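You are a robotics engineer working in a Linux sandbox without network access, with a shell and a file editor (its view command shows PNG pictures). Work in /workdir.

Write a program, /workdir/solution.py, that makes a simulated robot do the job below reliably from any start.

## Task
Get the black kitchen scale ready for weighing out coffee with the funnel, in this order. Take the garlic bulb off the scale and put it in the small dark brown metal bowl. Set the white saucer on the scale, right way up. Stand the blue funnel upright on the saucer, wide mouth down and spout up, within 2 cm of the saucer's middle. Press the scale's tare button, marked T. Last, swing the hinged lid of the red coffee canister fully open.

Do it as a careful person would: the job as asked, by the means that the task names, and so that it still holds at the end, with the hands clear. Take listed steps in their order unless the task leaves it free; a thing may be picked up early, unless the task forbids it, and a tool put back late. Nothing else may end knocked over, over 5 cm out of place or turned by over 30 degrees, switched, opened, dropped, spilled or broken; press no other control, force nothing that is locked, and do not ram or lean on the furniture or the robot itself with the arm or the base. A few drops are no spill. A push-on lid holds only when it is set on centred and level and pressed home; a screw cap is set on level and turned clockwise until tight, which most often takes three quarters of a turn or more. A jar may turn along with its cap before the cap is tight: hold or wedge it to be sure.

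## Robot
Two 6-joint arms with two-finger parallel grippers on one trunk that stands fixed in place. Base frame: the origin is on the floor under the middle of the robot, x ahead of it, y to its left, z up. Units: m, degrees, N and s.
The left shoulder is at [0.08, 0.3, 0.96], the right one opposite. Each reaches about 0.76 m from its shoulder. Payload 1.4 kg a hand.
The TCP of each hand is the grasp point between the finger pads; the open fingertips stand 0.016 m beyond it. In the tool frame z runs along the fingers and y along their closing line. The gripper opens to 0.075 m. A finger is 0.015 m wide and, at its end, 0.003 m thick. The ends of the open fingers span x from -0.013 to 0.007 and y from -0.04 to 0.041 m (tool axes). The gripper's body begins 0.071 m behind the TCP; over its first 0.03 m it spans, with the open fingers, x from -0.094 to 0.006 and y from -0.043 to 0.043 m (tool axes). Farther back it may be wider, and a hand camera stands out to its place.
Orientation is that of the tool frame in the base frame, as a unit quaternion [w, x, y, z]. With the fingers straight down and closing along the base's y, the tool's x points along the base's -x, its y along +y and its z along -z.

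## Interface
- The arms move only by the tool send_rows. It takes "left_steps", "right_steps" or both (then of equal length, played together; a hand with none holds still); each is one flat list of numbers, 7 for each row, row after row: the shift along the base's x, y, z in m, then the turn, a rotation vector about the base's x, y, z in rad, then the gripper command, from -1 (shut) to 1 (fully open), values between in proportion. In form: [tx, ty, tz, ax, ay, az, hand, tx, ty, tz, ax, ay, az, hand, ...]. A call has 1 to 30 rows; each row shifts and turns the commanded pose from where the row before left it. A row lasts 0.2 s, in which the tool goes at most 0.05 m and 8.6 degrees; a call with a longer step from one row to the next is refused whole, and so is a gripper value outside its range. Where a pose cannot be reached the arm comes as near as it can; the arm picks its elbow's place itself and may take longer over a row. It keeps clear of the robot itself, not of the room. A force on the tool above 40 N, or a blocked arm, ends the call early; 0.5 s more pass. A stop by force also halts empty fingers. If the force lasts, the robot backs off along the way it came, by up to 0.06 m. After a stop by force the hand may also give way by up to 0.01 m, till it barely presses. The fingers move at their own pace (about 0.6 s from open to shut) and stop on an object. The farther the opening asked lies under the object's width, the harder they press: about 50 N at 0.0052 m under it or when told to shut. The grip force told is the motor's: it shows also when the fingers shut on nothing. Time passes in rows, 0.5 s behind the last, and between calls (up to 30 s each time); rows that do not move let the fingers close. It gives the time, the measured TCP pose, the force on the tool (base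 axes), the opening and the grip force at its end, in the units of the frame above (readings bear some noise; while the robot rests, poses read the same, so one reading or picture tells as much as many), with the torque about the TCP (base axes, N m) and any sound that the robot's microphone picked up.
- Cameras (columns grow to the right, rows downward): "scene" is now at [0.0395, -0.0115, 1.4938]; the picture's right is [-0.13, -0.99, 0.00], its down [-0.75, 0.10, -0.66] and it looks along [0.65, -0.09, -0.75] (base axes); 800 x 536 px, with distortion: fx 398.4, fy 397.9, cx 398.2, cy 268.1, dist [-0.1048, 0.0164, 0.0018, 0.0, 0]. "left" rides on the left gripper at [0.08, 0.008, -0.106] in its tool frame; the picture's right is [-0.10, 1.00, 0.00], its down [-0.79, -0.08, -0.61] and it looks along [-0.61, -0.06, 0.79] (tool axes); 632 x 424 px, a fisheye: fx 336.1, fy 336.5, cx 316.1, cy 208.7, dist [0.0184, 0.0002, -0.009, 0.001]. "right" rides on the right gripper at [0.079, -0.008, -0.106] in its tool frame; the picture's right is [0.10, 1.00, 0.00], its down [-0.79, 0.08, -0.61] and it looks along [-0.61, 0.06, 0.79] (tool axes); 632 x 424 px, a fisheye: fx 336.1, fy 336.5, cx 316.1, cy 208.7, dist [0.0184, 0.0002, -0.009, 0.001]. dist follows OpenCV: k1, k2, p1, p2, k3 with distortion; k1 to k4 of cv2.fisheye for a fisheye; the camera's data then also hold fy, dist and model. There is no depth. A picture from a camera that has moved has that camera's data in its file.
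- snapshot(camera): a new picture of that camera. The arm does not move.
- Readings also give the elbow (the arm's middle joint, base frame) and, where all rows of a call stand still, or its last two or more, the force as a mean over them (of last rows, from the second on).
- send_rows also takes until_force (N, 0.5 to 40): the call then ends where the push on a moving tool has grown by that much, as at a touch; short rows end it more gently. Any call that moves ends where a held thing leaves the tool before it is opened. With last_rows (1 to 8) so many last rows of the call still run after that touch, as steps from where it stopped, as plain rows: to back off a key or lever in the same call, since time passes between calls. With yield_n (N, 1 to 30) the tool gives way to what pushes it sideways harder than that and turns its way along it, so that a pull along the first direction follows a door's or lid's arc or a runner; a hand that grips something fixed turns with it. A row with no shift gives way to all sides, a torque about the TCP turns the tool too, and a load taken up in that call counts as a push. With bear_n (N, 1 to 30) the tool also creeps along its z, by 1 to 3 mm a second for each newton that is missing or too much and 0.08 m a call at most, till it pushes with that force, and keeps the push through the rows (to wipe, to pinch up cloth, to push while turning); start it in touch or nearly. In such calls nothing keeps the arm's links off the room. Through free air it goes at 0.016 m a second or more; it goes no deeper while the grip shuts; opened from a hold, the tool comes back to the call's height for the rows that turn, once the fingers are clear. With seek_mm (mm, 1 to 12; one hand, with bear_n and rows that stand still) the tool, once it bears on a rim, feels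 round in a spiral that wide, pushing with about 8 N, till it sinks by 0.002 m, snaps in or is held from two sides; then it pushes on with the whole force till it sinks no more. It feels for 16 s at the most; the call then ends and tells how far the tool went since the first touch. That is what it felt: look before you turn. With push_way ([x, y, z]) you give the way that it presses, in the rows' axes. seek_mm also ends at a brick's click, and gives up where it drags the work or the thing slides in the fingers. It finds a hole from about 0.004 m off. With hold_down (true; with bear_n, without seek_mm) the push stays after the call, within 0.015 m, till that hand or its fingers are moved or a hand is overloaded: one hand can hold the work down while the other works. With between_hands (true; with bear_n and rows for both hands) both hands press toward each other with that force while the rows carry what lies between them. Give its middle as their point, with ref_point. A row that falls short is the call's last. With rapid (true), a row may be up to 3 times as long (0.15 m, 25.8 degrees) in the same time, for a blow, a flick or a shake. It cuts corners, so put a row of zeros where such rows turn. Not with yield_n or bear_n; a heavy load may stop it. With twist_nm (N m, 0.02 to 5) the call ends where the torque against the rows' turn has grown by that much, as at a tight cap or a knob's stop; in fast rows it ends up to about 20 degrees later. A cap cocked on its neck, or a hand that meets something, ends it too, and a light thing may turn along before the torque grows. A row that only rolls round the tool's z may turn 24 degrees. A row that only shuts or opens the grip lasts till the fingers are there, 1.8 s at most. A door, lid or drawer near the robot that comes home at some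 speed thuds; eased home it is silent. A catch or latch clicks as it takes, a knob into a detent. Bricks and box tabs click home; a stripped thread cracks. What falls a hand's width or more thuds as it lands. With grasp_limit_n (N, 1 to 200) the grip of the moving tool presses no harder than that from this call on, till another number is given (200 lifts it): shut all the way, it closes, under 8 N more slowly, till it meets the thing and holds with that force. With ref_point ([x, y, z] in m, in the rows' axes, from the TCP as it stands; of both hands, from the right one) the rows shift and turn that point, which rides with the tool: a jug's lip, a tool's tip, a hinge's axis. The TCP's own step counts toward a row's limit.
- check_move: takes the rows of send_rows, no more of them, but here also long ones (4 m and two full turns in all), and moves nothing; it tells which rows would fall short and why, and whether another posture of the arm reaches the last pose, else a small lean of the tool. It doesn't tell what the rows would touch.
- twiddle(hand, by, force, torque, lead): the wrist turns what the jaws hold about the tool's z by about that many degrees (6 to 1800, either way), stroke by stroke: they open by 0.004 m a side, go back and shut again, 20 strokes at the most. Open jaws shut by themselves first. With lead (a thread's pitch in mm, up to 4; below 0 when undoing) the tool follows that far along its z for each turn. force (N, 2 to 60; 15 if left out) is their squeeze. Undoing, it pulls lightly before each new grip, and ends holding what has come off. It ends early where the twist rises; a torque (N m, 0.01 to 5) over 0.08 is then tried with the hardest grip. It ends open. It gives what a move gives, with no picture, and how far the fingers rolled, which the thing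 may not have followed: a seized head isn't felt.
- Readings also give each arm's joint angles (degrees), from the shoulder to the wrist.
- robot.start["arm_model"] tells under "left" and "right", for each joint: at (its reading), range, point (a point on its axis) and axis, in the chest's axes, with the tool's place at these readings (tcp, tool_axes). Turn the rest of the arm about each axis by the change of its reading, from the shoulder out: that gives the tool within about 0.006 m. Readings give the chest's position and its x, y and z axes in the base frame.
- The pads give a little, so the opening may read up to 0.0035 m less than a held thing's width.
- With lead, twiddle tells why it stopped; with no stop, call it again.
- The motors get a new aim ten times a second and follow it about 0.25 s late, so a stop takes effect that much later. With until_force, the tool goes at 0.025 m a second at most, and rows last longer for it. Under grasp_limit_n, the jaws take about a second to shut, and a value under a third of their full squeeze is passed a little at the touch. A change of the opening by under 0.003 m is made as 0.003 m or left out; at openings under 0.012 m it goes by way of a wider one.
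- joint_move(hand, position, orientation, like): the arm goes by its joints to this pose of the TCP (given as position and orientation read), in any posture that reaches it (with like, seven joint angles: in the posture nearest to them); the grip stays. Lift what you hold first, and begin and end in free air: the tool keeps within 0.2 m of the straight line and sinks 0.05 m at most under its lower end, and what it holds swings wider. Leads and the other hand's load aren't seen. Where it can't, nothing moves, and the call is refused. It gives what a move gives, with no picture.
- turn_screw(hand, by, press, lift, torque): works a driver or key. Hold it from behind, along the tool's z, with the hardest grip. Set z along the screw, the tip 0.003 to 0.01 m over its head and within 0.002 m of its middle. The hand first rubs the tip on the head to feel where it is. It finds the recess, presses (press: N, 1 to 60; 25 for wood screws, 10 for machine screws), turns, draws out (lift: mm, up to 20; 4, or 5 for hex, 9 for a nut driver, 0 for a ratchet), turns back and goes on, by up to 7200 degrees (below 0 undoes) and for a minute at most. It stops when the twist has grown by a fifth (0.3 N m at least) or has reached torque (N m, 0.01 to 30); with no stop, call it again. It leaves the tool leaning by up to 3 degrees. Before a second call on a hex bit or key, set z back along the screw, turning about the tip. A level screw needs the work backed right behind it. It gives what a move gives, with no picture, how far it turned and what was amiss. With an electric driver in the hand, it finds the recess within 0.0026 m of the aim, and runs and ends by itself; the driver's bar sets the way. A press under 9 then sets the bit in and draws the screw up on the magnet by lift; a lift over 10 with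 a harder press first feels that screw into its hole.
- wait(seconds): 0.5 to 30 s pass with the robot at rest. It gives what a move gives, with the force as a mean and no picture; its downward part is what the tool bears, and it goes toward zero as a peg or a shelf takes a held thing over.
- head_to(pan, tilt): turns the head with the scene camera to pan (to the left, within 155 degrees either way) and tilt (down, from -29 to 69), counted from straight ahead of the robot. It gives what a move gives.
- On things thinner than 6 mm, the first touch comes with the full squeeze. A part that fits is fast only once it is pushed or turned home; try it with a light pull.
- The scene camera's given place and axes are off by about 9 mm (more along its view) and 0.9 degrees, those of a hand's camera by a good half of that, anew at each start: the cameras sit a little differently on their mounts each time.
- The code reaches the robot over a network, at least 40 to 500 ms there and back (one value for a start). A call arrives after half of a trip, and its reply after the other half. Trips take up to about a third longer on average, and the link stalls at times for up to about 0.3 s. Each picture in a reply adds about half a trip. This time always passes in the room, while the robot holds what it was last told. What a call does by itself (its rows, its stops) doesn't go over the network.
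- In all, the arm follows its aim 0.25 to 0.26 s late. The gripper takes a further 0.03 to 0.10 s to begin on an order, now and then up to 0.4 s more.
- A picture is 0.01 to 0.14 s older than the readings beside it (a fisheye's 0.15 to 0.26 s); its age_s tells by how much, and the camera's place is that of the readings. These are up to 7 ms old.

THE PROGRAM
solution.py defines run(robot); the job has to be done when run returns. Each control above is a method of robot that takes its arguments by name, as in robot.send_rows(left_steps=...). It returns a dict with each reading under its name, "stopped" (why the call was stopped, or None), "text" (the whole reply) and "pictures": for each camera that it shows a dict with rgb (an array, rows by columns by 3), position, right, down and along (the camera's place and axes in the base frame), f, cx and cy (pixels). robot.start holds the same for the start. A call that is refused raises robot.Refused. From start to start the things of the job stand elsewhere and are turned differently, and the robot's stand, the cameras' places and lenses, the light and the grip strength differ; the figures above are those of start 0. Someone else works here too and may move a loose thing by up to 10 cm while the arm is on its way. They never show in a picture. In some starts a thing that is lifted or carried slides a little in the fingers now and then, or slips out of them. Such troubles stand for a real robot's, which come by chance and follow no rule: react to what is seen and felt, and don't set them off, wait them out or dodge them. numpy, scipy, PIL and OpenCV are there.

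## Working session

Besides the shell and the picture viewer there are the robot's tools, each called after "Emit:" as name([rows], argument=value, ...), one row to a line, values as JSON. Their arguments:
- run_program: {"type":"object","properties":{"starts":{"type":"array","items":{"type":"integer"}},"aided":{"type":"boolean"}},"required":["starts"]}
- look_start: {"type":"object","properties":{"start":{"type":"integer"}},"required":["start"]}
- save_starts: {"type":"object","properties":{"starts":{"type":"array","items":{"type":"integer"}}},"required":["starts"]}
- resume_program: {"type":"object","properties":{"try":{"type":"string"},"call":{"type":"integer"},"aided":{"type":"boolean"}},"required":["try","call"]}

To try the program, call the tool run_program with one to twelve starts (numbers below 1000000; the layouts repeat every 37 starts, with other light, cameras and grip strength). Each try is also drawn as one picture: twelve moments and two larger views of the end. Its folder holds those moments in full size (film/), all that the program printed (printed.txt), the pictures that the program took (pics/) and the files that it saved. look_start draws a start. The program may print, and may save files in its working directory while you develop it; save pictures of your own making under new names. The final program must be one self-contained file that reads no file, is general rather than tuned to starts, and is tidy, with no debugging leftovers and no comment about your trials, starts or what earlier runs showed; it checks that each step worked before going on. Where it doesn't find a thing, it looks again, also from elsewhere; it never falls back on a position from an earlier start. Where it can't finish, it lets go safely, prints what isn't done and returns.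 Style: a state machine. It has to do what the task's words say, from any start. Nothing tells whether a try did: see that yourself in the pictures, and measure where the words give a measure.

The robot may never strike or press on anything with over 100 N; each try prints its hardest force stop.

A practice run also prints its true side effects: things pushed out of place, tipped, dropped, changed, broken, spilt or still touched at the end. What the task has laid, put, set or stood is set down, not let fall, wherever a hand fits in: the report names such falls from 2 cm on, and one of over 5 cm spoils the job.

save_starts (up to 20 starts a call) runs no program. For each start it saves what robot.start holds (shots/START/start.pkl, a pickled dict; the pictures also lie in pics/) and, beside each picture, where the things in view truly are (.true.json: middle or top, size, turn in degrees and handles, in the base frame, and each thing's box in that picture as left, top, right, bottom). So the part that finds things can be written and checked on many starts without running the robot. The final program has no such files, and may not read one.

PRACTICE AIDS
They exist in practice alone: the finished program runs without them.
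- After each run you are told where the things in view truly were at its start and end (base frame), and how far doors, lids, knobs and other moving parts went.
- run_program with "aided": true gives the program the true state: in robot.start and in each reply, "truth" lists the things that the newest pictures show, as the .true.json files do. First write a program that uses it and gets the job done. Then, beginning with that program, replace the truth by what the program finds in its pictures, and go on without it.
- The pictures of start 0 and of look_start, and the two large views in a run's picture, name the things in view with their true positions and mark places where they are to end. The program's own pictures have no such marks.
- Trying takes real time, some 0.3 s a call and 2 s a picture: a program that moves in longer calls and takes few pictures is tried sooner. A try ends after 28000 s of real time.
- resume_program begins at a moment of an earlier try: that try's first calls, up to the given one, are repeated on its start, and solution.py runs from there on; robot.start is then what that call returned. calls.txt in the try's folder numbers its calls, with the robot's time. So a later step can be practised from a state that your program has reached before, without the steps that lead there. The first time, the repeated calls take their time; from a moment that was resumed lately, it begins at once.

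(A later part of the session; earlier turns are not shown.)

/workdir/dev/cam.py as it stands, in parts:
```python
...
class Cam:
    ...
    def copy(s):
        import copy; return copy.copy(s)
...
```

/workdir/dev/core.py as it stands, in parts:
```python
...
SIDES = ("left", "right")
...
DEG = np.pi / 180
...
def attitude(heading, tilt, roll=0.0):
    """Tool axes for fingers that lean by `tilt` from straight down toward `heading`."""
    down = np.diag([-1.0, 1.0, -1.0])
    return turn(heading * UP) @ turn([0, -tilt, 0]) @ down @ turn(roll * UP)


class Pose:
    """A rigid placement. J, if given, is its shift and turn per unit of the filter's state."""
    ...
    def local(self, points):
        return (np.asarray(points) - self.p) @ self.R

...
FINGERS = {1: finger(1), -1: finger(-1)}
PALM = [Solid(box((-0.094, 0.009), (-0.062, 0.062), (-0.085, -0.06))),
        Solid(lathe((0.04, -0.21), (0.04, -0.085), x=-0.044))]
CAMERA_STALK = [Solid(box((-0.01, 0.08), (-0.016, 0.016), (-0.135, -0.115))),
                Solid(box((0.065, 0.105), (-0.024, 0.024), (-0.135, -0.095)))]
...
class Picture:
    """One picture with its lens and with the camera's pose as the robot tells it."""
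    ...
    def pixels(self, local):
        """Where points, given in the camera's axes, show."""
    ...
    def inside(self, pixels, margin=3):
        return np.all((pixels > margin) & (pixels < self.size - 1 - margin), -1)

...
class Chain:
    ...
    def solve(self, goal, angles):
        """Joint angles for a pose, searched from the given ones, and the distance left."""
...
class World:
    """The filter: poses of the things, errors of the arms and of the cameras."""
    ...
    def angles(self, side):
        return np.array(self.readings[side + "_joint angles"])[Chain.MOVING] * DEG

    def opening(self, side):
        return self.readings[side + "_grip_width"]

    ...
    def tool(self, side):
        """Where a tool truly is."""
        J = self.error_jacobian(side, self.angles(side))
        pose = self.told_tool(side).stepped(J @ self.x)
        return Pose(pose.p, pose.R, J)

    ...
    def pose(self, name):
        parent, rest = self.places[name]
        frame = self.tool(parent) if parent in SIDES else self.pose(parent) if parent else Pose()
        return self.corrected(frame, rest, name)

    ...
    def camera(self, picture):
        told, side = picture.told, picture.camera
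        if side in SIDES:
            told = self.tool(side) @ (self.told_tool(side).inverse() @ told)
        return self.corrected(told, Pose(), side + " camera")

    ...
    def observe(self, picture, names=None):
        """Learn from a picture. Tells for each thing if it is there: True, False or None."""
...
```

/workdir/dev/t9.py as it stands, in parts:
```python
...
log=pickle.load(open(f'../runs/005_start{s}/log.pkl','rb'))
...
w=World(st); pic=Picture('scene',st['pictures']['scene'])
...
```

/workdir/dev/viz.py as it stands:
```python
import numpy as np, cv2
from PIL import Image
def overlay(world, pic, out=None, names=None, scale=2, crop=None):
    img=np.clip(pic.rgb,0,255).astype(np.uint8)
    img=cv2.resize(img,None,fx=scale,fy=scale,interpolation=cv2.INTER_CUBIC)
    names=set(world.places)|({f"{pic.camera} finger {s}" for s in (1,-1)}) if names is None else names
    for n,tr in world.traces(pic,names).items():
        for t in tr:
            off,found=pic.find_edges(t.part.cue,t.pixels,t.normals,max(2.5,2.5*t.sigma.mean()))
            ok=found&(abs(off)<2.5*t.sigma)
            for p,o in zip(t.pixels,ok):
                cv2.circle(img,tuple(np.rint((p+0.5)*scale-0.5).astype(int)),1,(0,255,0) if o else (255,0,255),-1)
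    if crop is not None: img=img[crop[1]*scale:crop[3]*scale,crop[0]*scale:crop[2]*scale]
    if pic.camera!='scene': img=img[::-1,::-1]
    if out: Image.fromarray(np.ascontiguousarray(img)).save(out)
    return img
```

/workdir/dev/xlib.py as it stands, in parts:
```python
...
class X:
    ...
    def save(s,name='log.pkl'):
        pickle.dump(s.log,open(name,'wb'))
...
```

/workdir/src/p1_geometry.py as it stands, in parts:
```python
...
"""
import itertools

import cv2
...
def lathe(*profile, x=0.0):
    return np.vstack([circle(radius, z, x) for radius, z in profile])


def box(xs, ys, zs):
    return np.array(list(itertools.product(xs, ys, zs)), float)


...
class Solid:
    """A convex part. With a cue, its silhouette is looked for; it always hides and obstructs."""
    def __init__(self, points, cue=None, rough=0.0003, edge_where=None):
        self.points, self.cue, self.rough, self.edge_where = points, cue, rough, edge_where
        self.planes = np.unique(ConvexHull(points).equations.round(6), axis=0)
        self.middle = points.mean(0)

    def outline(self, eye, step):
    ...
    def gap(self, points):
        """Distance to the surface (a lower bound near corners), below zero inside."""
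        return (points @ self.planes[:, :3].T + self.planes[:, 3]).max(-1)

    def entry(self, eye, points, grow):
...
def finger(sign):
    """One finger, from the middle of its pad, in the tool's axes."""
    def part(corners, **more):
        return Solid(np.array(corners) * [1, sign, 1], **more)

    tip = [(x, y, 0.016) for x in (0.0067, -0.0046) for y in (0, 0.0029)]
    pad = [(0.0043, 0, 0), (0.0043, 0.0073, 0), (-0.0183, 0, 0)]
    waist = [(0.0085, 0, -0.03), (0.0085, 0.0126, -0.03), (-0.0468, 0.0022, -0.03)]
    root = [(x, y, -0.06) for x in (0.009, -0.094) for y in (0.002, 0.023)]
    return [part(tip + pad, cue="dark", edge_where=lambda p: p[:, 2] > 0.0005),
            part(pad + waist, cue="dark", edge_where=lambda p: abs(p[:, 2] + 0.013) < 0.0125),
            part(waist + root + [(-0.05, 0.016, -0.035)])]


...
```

View /workdir/pics/m.png

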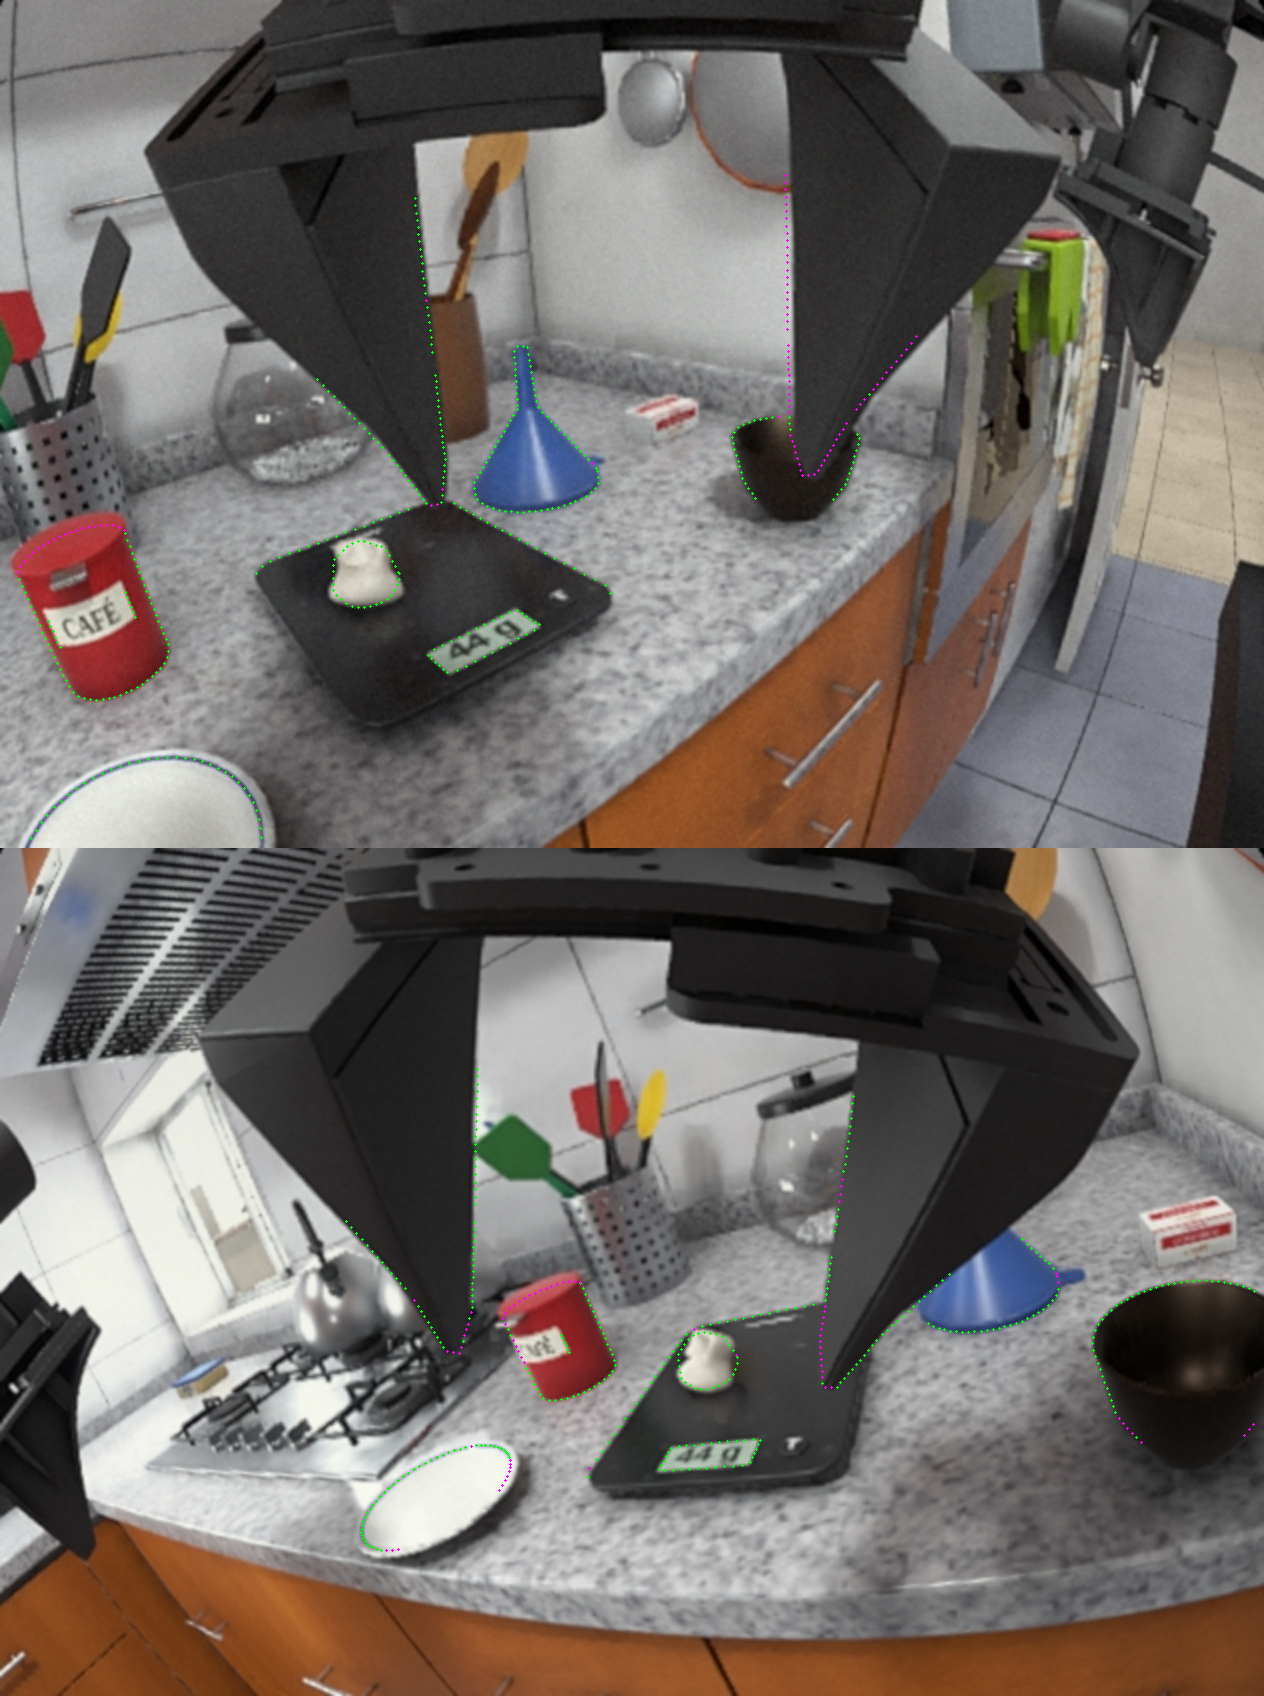

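```bash
cd /workdir/dev; cat > t10.py <<'EOF'
import json,numpy as np
N={'canister':'coffee canister','funnel':'funnel','scale':'kitchen scale','saucer':'saucer','bowl':'copper bowl','garlic':'garlic'}
L=np.array([.06,.3]);R=np.array([.06,-.3])
for s in range(37):
    T={o['name']:o for o in json.load(open(f'../shots/{s}/pics/000_scene.true.json'))['things']}
    P={n:np.array(T[N[n]]['centre'][:2]) if N[n] in T else np.full(2,np.nan) for n in N}
    d=lambda p,a:np.hypot(*(p-a))
    pan=P['scale']+[.018,0]
    print(s,'sc',P['scale'],'gar',(P['garlic']-P['scale']).round(3),'R%.3f L%.3f'%(d(P['garlic'],R),d(P['garlic'],L)),'bowl R%.3f'%d(P['bowl'],R),'fun R%.3f'%d(P['funnel'],R),'pan R%.3f L%.3f'%(d(pan,R),d(pan,L)),'hinge L%.3f'%d(P['canister']+[.042,0],L),'sau',(P['saucer']-P['scale']).round(2),'L%.3f'%d(P['saucer'],L))
EOF
python3 t10.py; ls ../runs/004_start0 ../runs/004_start0/pics | head -40
```

```text
0 sc [0.63 0.05] gar [0.007 0.026] R0.689 L0.619 bowl R0.471 fun R0.689 pan R0.684 L0.639 hinge L0.694 sau [-0.12  0.21] L0.452
1 sc [0.58 0.  ] gar [ 0.058 -0.026] R0.640 L0.664 bowl R0.445 fun R0.625 pan R0.616 L0.616 hinge L0.650 sau [-0.1   0.24] L0.424
2 sc [0.58 0.  ] gar [0.052 0.006] R0.649 L0.643 bowl R0.395 fun R0.578 pan R0.616 L0.616 hinge L0.650 sau [-0.12  0.28] L0.401
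3 sc [ 0.58 -0.05] gar [0.019 0.019] R0.602 L0.633 bowl R0.409 fun R0.562 pan R0.593 L0.642 hinge L0.659 sau [-0.11  0.26] L0.424
4 sc [0.58 0.05] gar [-0.021 -0.026] R0.595 L0.570 bowl R0.455 fun R0.580 pan R0.642 L0.593 hinge L0.644 sau [-0.05  0.19] L0.469
5 sc [0.58 0.  ] gar [-0.006 -0.034] R0.579 L0.613 bowl R0.398 fun R0.615 pan R0.616 L0.616 hinge L0.650 sau [-0.09  0.2 ] L0.440
6 sc [0.58 0.  ] gar [0.03  0.055] R0.655 L0.602 bowl R0.405 fun R0.575 pan R0.616 L0.616 hinge L0.650 sau [-0.08  0.18] L0.458
7 sc [0.48 0.  ] gar [0.013 0.042] R0.552 L0.504 bowl R0.329 fun R0.520 pan R0.531 L0.531 hinge L0.551 sau [-0.11  0.22] L0.321
8 sc [0.48 0.  ] gar [0.041 0.062] R0.586 L0.519 bowl R0.363 fun R0.516 pan R0.531 L0.531 hinge L0.551 sau [-0.1   0.21] L0.334
9 sc [0.58 0.  ] gar [-0.007  0.042] R0.617 L0.574 bowl R0.436 fun R0.597 pan R0.616 L0.616 hinge L0.650 sau [-0.12  0.18] L0.421
10 sc [0.58 0.05] gar [-0.056  0.034] R0.602 L0.512 bowl R0.440 fun R0.624 pan R0.642 L0.593 hinge L0.644 sau [-0.08  0.24] L0.438
11 sc [0.58 0.  ] gar [ 0.011 -0.011] R0.605 L0.615 bowl R0.427 fun R0.607 pan R0.616 L0.616 hinge L0.650 sau [-0.1   0.26] L0.422
12 sc [0.63 0.  ] gar [-0.023 -0.035] R0.608 L0.641 bowl R0.475 fun R0.662 pan R0.660 L0.660 hinge L0.699 sau [-0.1   0.24] L0.475
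13 sc [0.58 0.  ] gar [-0.058  0.024] R0.564 L0.538 bowl R0.393 fun R0.571 pan R0.616 L0.616 hinge L0.650 sau [-0.05  0.24] L0.470
14 sc [0.58 0.05] gar [ 0.007 -0.059] R0.602 L0.611 bowl R0.465 fun R0.606 pan R0.642 L0.593 hinge L0.644 sau [-0.08  0.27] L0.441
15 sc [ 0.53 -0.05] gar [ 0.084 -0.045] R0.591 L0.680 bowl R0.383 fun R0.568 pan R0.548 L0.601 hinge L0.611 sau [-0.1   0.26] L0.384
16 sc [0.53 0.  ] gar [ 0.011 -0.011] R0.561 L0.573 bowl R0.382 fun R0.489 pan R0.573 L0.573 hinge L0.600 sau [-0.09  0.22] L0.384
17 sc [ 0.58 -0.05] gar [-0.055 -0.014] R0.521 L0.591 bowl R0.401 fun R0.561 pan R0.593 L0.642 hinge L0.659 sau [-0.1   0.19] L0.445
18 sc [0.58 0.  ] gar [0.    0.047] R0.625 L0.578 bowl R0.401 fun R0.599 pan R0.616 L0.616 hinge L0.650 sau [-0.07  0.2 ] L0.463
19 sc [0.63 0.05] gar [0.038 0.052] R0.729 L0.639 bowl R0.475 fun R0.615 pan R0.684 L0.639 hinge L0.694 sau [-0.08  0.28] L0.488
20 sc [ 0.53 -0.05] gar [-0.048 -0.004] R0.488 L0.551 bowl R0.364 fun R0.539 pan R0.548 L0.601 hinge L0.611 sau [-0.1   0.21] L0.394
21 sc [ 0.58 -0.05] gar [0.077 0.038] R0.663 L0.674 bowl R0.398 fun R0.605 pan R0.593 L0.642 hinge L0.659 sau [-0.07  0.23] L0.468
22 sc [0.58 0.1 ] gar [-0.033 -0.015] R0.621 L0.532 bowl R0.399 fun R0.641 pan R0.670 L0.574 hinge L0.642 sau [-0.07  0.28] L0.460
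23 sc [0.63 0.05] gar [-0.031 -0.005] R0.640 L0.596 bowl R0.464 fun R0.628 pan R0.684 L0.639 hinge L0.694 sau [-0.11  0.2 ] L0.462
24 sc [0.58 0.05] gar [ 0.047 -0.051] R0.641 L0.642 bowl R0.428 fun R0.633 pan R0.642 L0.593 hinge L0.644 sau [-0.09  0.24] L0.427
25 sc [ 0.58 -0.05] gar [-0.044  0.047] R0.561 L0.564 bowl R0.391 fun R0.594 pan R0.593 L0.642 hinge L0.659 sau [-0.1   0.25] L0.427
26 sc [0.58 0.  ] gar [ 0.077 -0.016] R0.661 L0.675 bowl R0.434 fun R0.615 pan R0.616 L0.616 hinge L0.650 sau [-0.11  0.26] L0.412
27 sc [0.58 0.  ] gar [0.029 0.064] R0.659 L0.598 bowl R0.426 fun R0.627 pan R0.616 L0.616 hinge L0.650 sau [-0.11  0.21] L0.419
28 sc [ 0.58 -0.05] gar [ 0.083 -0.034] R0.641 L0.715 bowl R0.391 fun R0.523 pan R0.593 L0.642 hinge L0.659 sau [-0.1   0.18] L0.449
29 sc [0.58 0.05] gar [0.03 0.06] R0.686 L0.582 bowl R0.412 fun R0.566 pan R0.642 L0.593 hinge L0.644 sau [-0.07  0.2 ] L0.456
30 sc [0.58 0.  ] gar [-0.028 -0.022] R0.565 L0.588 bowl R0.437 fun R0.568 pan R0.616 L0.616 hinge L0.650 sau [-0.1   0.19] L0.433
31 sc [ 0.58 -0.05] gar [ 0.06  -0.038] R0.618 L0.698 bowl R0.409 fun R0.580 pan R0.593 L0.642 hinge L0.659 sau [-0.08  0.19] L0.466
32 sc [0.58 0.  ] gar [ 0.044 -0.051] R0.617 L0.664 bowl R0.463 fun R0.525 pan R0.616 L0.616 hinge L0.650 sau [-0.11  0.22] L0.416
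33 sc [0.58 0.  ] gar [ 0.046 -0.036] R0.625 L0.658 bowl R0.432 fun R0.605 pan R0.616 L0.616 hinge L0.650 sau [-0.1   0.25] L0.427
34 sc [0.63 0.  ] gar [-0.051 -0.007] R0.596 L0.603 bowl R0.496 fun R0.672 pan R0.660 L0.660 hinge L0.699 sau [-0.07  0.25] L0.504
35 sc [0.58 0.05] gar [-0.045 -0.025] R0.576 L0.549 bowl R0.456 fun R0.596 pan R0.642 L0.593 hinge L0.644 sau [-0.05  0.18] L0.479
36 sc [0.58 0.05] gar [-0.045 -0.046] R0.564 L0.560 bowl R0.402 fun R0.588 pan R0.642 L0.593 hinge L0.644 sau [-0.06  0.22] L0.457
../runs/004_start0:
calls.txt
film
film.png
pics
printed.txt
solution.py

../runs/004_start0/pics:
000_left.json
000_left.png
000_right.json
000_right.png
000_scene.json
000_scene.png
003_scene.json
003_scene.png
```

```bash
cd /workdir/dev; cat >> viz.py <<'EOF'
def wire(world,pic,img,solids,pose,scale,color=(255,255,0)):
    cam=world.camera(pic)
    for s in solids:
        loc=cam.local(pose(s.points))
        if (loc[:,2]<0.02).any(): continue
        px=(pic.pixels(loc)+.5)*scale-.5
        h=cv2.convexHull(px.astype(np.int32))
        cv2.polylines(img,[h],True,color,1)
EOF
cat > t11.py <<'EOF'
import pickle,json,time,sys
from core import *
from viz import *
exec(open('t9.py').read().split("def rep")[0].split("import overlay")[1])
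w.observe(pic)
for i,(tag,r) in enumerate(log):
    if tag.startswith('snap'):
        w.readings=r
        for c,d in r['pictures'].items():
            pic=Picture(c,d); v=w.observe(pic)
            print(i,c,{k[-8:]:x for k,x in v.items() if 'finger' in k},(w.x[w.slots[c+' camera']]*[1e3,1e3,1e3,57,57,57]))
pickle.dump(w,open('w0.pkl','wb'))
ims=[]
for i in (0,3):
    r=log[i][1]; w.readings=r; pic=Picture('scene',r['pictures']['scene'])
    img=cv2.resize(np.clip(pic.rgb*1.6,0,255).astype(np.uint8),None,fx=4,fy=4,interpolation=cv2.INTER_CUBIC)
    for side in SIDES:
        t=w.tool(side); wire(w,pic,img,PALM+CAMERA_STALK,t,4)
        for sg in (1,-1): wire(w,pic,img,FINGERS[sg],t@Pose([0,sg*w.opening(side)/2,0]),4,(0,255,0))
        c=(pic.pixels(w.camera(pic).local(t([0,0,-.07])))*4).astype(int)
        ims.append(cv2.getRectSubPix(img,(700,700),(float(c[0]),float(c[1]))))
Image.fromarray(np.vstack([np.hstack(ims[:2]),np.hstack(ims[2:])])).save('../pics/m.png')
EOF
python3 t11.py 0 | awk 'NR<6 || NR%6==0'
```

```text
3 scene {} [-1.5 -0.4 22.4 -0.8  0.1 -0.1]
5 left {'finger 1': True, 'inger -1': True} [-1.5 -4.1  6.5  0.   0.  -0.1]
7 left {'finger 1': True, 'inger -1': True} [-1.6 -4.8  6.8 -0.1  0.1 -0.2]
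9 left {'inger -1': False, 'finger 1': True} [-1.7 -4.8  6.5 -0.1  0.2 -0.2]
11 left {'finger 1': True, 'inger -1': True} [-1.6 -4.7  6.6 -0.1  0.1 -0.2]
13 left {'finger 1': True, 'inger -1': True} [-1.7 -4.8  6.6 -0.2  0.2 -0.2]
25 left {'finger 1': True, 'inger -1': True} [-1.5 -4.7  6.7 -0.2  0.1 -0.2]
37 left {'finger 1': True, 'inger -1': True} [-1.4 -4.6  6.7 -0.2  0.1 -0.3]
50 right {'finger 1': True, 'inger -1': True} [ 2.1  1.2  6.4  0.1  0.1 -0.5]
62 right {'finger 1': True, 'inger -1': True} [ 2.   1.7  6.9  0.   0.  -0.5]
74 right {'finger 1': True, 'inger -1': True} [ 2.   1.9  7.   0.  -0.  -0.6]
86 right {'finger 1': True, 'inger -1': True} [ 2.   2.   7.  -0.  -0.  -0.6]
```

View /workdir/pics/m.png

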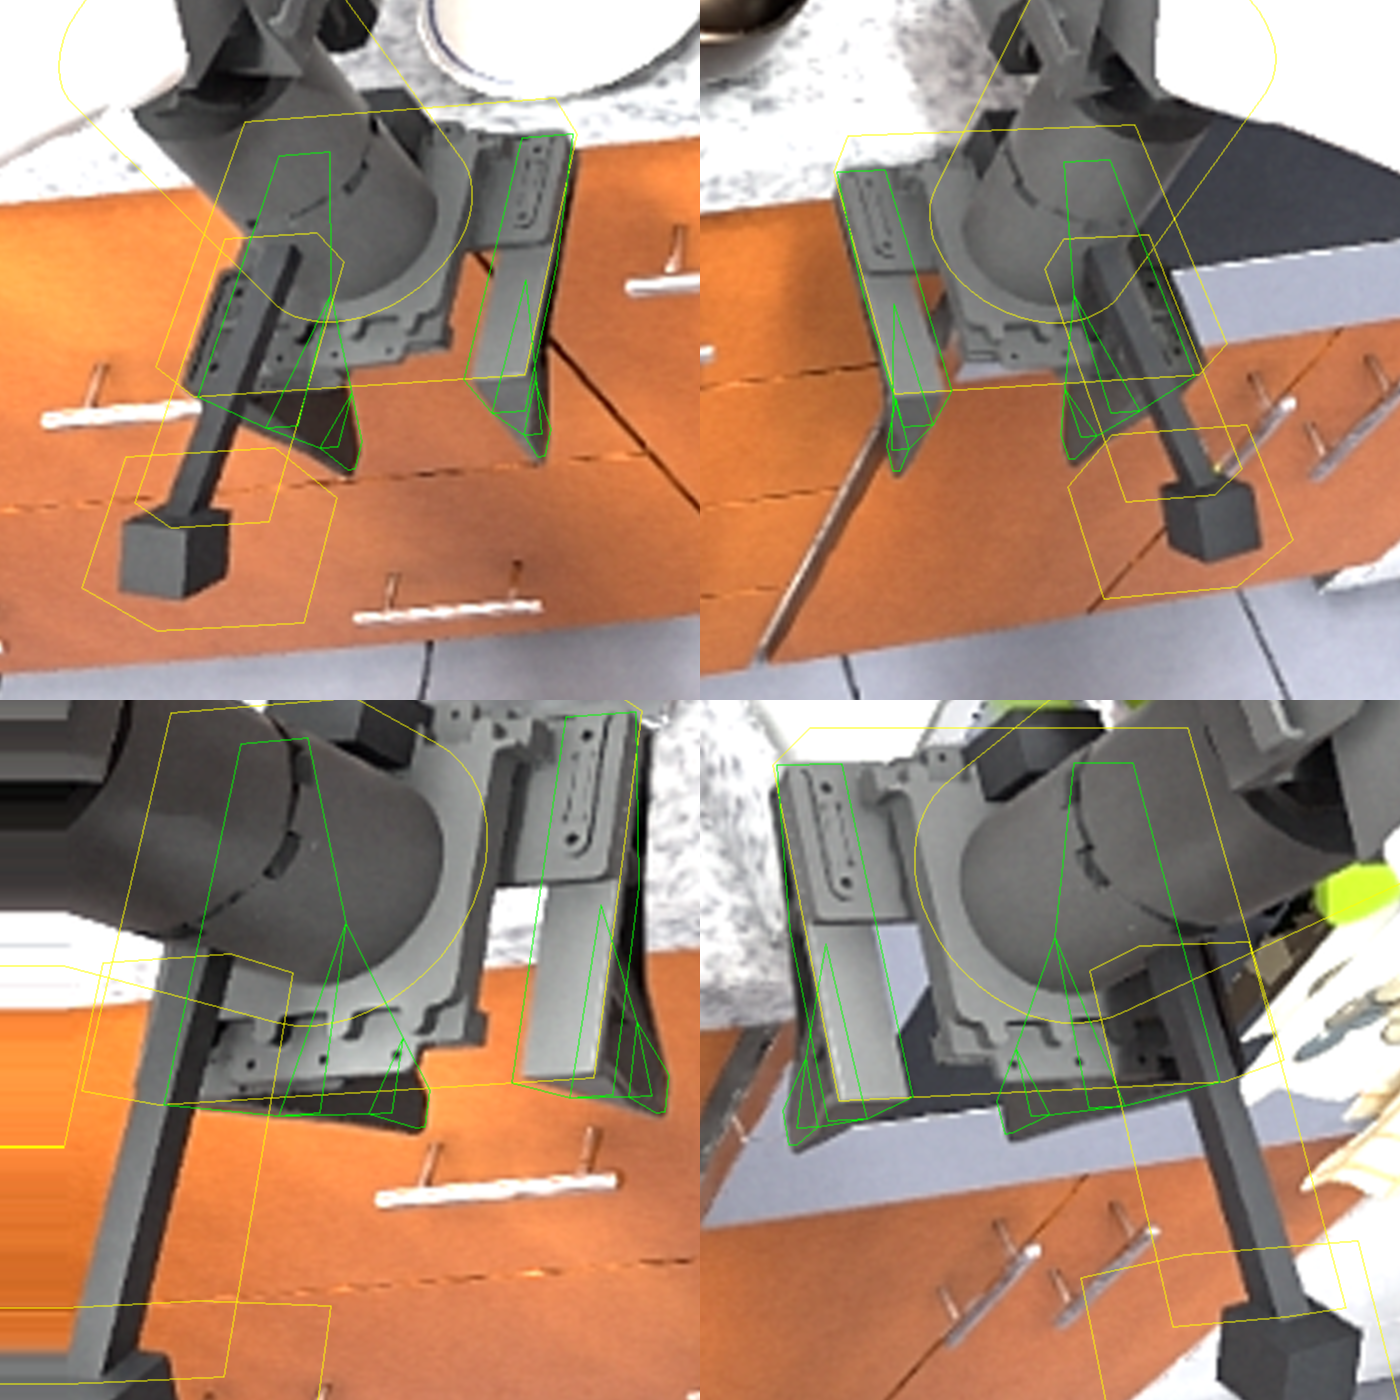

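```bash
cd /workdir/dev; cat > t12.py <<'EOF'
import pickle,time
from core import *
np.set_printoptions(precision=2,suppress=True,linewidth=170)
st=pickle.load(open('../shots/0/start.pkl','rb'))
print(list(st.keys()))
w=World(st); ch=w.chains['left']
print(ch.limits/DEG, ch.points, ch.axes, ch.tool.p)
def ik(p,h,t,r):
    a0=w.angles('left').copy()
    a,m=ch.solve(Pose(p,attitude(h*DEG,t*DEG,r*DEG)),a0)
    a,m=ch.solve(Pose(p,attitude(h*DEG,t*DEG,r*DEG)),a)
    return a/DEG,round(m*1000,1)
t0=time.time()
for p in ([.2,.3,1.04],[.22,.32,1.06],[.25,.3,1.06]):
    for t in (0,15,30): print('park',p,t,*ik(p,0,t,0))
for x in (.31,.36,.41):
    for h in (0,-30,-60):
        print('saucer',x,h,*ik([x+.06-.06*np.cos(h*DEG),.22-.06*np.sin(h*DEG),.918],h-14,60,90))
for x in (.5,.56,.66):
    for t in (75,85,95): print('lid',x,t,*ik([x,.2,.98],0,t,90))
print(time.time()-t0)
EOF
python3 t12.py; cat ../runs/007_start0/calls.txt | head -8
```

```text
['stopped', 'text', 'clock', 'left_position', 'left_orientation', 'left_ft_force', 'left_torque', 'left_grip_width', 'left_gripper_force', 'left_joint angles', 'left_elbow', 'right_position', 'right_orientation', 'right_ft_force', 'right_torque', 'right_grip_width', 'right_gripper_force', 'right_joint angles', 'right_elbow', 'chest position', 'chest axes', 'head pan, tilt', 'pictures', 'arm_model']
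[[-148.  173.]
 [ -88.  118.]
 [   2.  175.]
 [ -88.   88.]
 [   2.  178.]
 [-118.  118.]] [[0.06 0.3  0.92]
 [0.08 0.3  0.96]
 [0.12 0.3  1.22]
 [0.35 0.3  1.13]
 [0.39 0.3  1.05]
 [0.35 0.3  1.02]] [[ 0.    0.   -1.  ]
 [-0.    1.    0.  ]
 [-0.    1.    0.  ]
 [-0.    1.    0.  ]
 [ 1.    0.    0.01]
 [-0.01  0.01  1.  ]] [0.31 0.3  0.89]
park [0.2, 0.3, 1.04] 0 [  0.04 -17.28 105.05  86.    90.     0.04] 34.3
park [0.2, 0.3, 1.04] 15 [  0.06 -30.32 111.84  83.47  90.01   0.06] 0.0
park [0.2, 0.3, 1.04] 30 [  0.09 -44.11 119.41  74.7   90.04   0.08] 0.2
park [0.22, 0.32, 1.06] 0 [ -5.56 -11.45  95.5   86.    90.    -5.56] 54.7
park [0.22, 0.32, 1.06] 15 [ -7.1  -24.32 104.03  85.4   88.16  -6.87] 0.0
park [0.22, 0.32, 1.06] 30 [ -9.82 -37.65 112.71  75.3   85.11  -8.53] 0.1
park [0.25, 0.3, 1.06] 0 [ 0.03 -5.44 90.67 86.   90.    0.03] 48.3
park [0.25, 0.3, 1.06] 15 [  0.04 -18.6  100.68  82.91  90.01   0.04] 0.0
park [0.25, 0.3, 1.06] 30 [  0.06 -32.21 110.97  71.24  90.03   0.05] 0.0
saucer 0.31 0 [ 41.51 -40.49 172.5   -8.95 113.59 -75.39] 0.1
saucer 0.31 -30 [  -8.24  -43.06  170.44    5.91   46.8  -116.  ] 24.4
saucer 0.31 -60 [ -23.02   -6.76  139.59   58.73   30.71 -116.  ] 277.0
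saucer 0.36 0 [ 30.5  -22.49 167.01 -23.48 104.24 -81.58] 0.0
saucer 0.36 -30 [  -5.94  -22.43  163.69   -9.39   48.49 -116.  ] 16.9
saucer 0.36 -60 [ -19.24    2.94  131.56   50.73   30.13 -116.  ] 250.7
saucer 0.41 0 [ 23.82  -8.7  158.8  -29.74  98.49 -85.06] 0.0
saucer 0.41 -30 [  -4.63   -7.87  154.54  -15.55   49.47 -116.  ] 12.8
saucer 0.41 -60 [ -16.47   12.22  121.76   46.51   29.98 -116.  ] 231.2
lid 0.5 75 [ 27.31   9.35 138.71 -41.29 116.31 -82.39] 0.0
lid 0.5 85 [ 27.75  17.03 143.37 -64.75 117.66 -87.35] 0.3
lid 0.5 95 [ 27.74  28.02 144.34 -86.   117.63 -92.62] 9.9
lid 0.56 75 [ 23.03  19.3  125.47 -38.55 112.2  -83.72] 0.0
lid 0.56 85 [ 23.34  25.32 129.85 -59.74 113.26 -87.84] 0.1
lid 0.56 95 [ 23.34  33.99 130.68 -80.12 113.26 -92.16] 0.2
lid 0.66 75 [ 18.17  36.02  98.9  -29.18 107.54 -85.15] 0.0
lid 0.66 85 [ 18.37  39.99 103.45 -48.19 108.3  -88.35] 0.1
lid 0.66 95 [ 18.37  46.33 104.16 -65.77 108.3  -91.66] 0.0
0.15085482597351074
1 1.6 s send_rows
2 3.4 s send_rows
3 5.5 s send_rows
4 6.3 s send_rows
5 7.1 s send_rows
6 7.8 s send_rows
7 8.6 s send_rows
8 9.4 s send_rows
```

```bash
cd /workdir/src; python3 - <<'EOF'
import re
p=open('p1_geometry.py').read()
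p=p.replace('''        self.planes = np.unique(ConvexHull(points).equations.round(6), axis=0)
        self.middle = points.mean(0)
''','''        self.hull = ConvexHull(points)
        self.planes = np.unique(self.hull.equations.round(6), axis=0)
        self.middle = points.mean(0)
        self.radius = np.linalg.norm(points - self.middle, axis=1).max()

    @functools.cached_property
    def skin(self):
        """Points all over the surface, about a centimetre apart, corners included."""
        corners = self.points[self.hull.simplices]
        edges = [corners + share * (np.roll(corners, 1, 1) - corners)
                 for share in np.linspace(0.1, 0.9, 9)]
        points = np.vstack([self.points, np.reshape(edges, (-1, 3))])
        cells = np.rint(points / [0.01, 0.01, 0.008])
        return points[np.unique(cells, axis=0, return_index=True)[1]]
''')
p=p.replace("import itertools\n","import functools\nimport itertools\n")
p=p.replace('''        """Distance to the surface (a lower bound near corners), below zero inside."""
        return (points @ self.planes[:, :3].T + self.planes[:, 3]).max(-1)
''','''        """The least distance of the points from the surface, below zero inside."""
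        near = points[np.linalg.norm(points - self.middle, axis=1) < self.radius + 0.07]
        return (near @ self.planes[:, :3].T + self.planes[:, 3]).max(1).min(initial=0.07)
''')
p=p[:p.index("PALM = ")]+'''PALM = [Solid(box((-0.094, 0.006), (-0.043, 0.043), (-0.085, -0.071))),
        Solid(lathe((0.033, -0.19), (0.033, -0.085), x=-0.044))]
CAMERA_CASE = [Solid(box((-0.013, 0.013), (-0.013, 0.013), (-0.027, 0.0)))]
CAMERA_STALK = [Solid(box((-0.01, 0.08), (-0.014, 0.014), (-0.132, -0.112)))]
'''
p=p.replace("root = [(x, y, -0.06) for x in (0.009, -0.094) for y in (0.002, 0.023)]","root = [(x, y, z) for x in (0.009, -0.094) for y in (0.002, 0.023) for z in (-0.062, -0.07)]")
open('p1_geometry.py','w').write(p)
EOF
grep -n "root" p1_geometry.py
```

```text
214:    root = [(x, y, z) for x in (0.009, -0.094) for y in (0.002, 0.023) for z in (-0.062, -0.07)]
217:            part(waist + root + [(-0.05, 0.016, -0.035)])]
```

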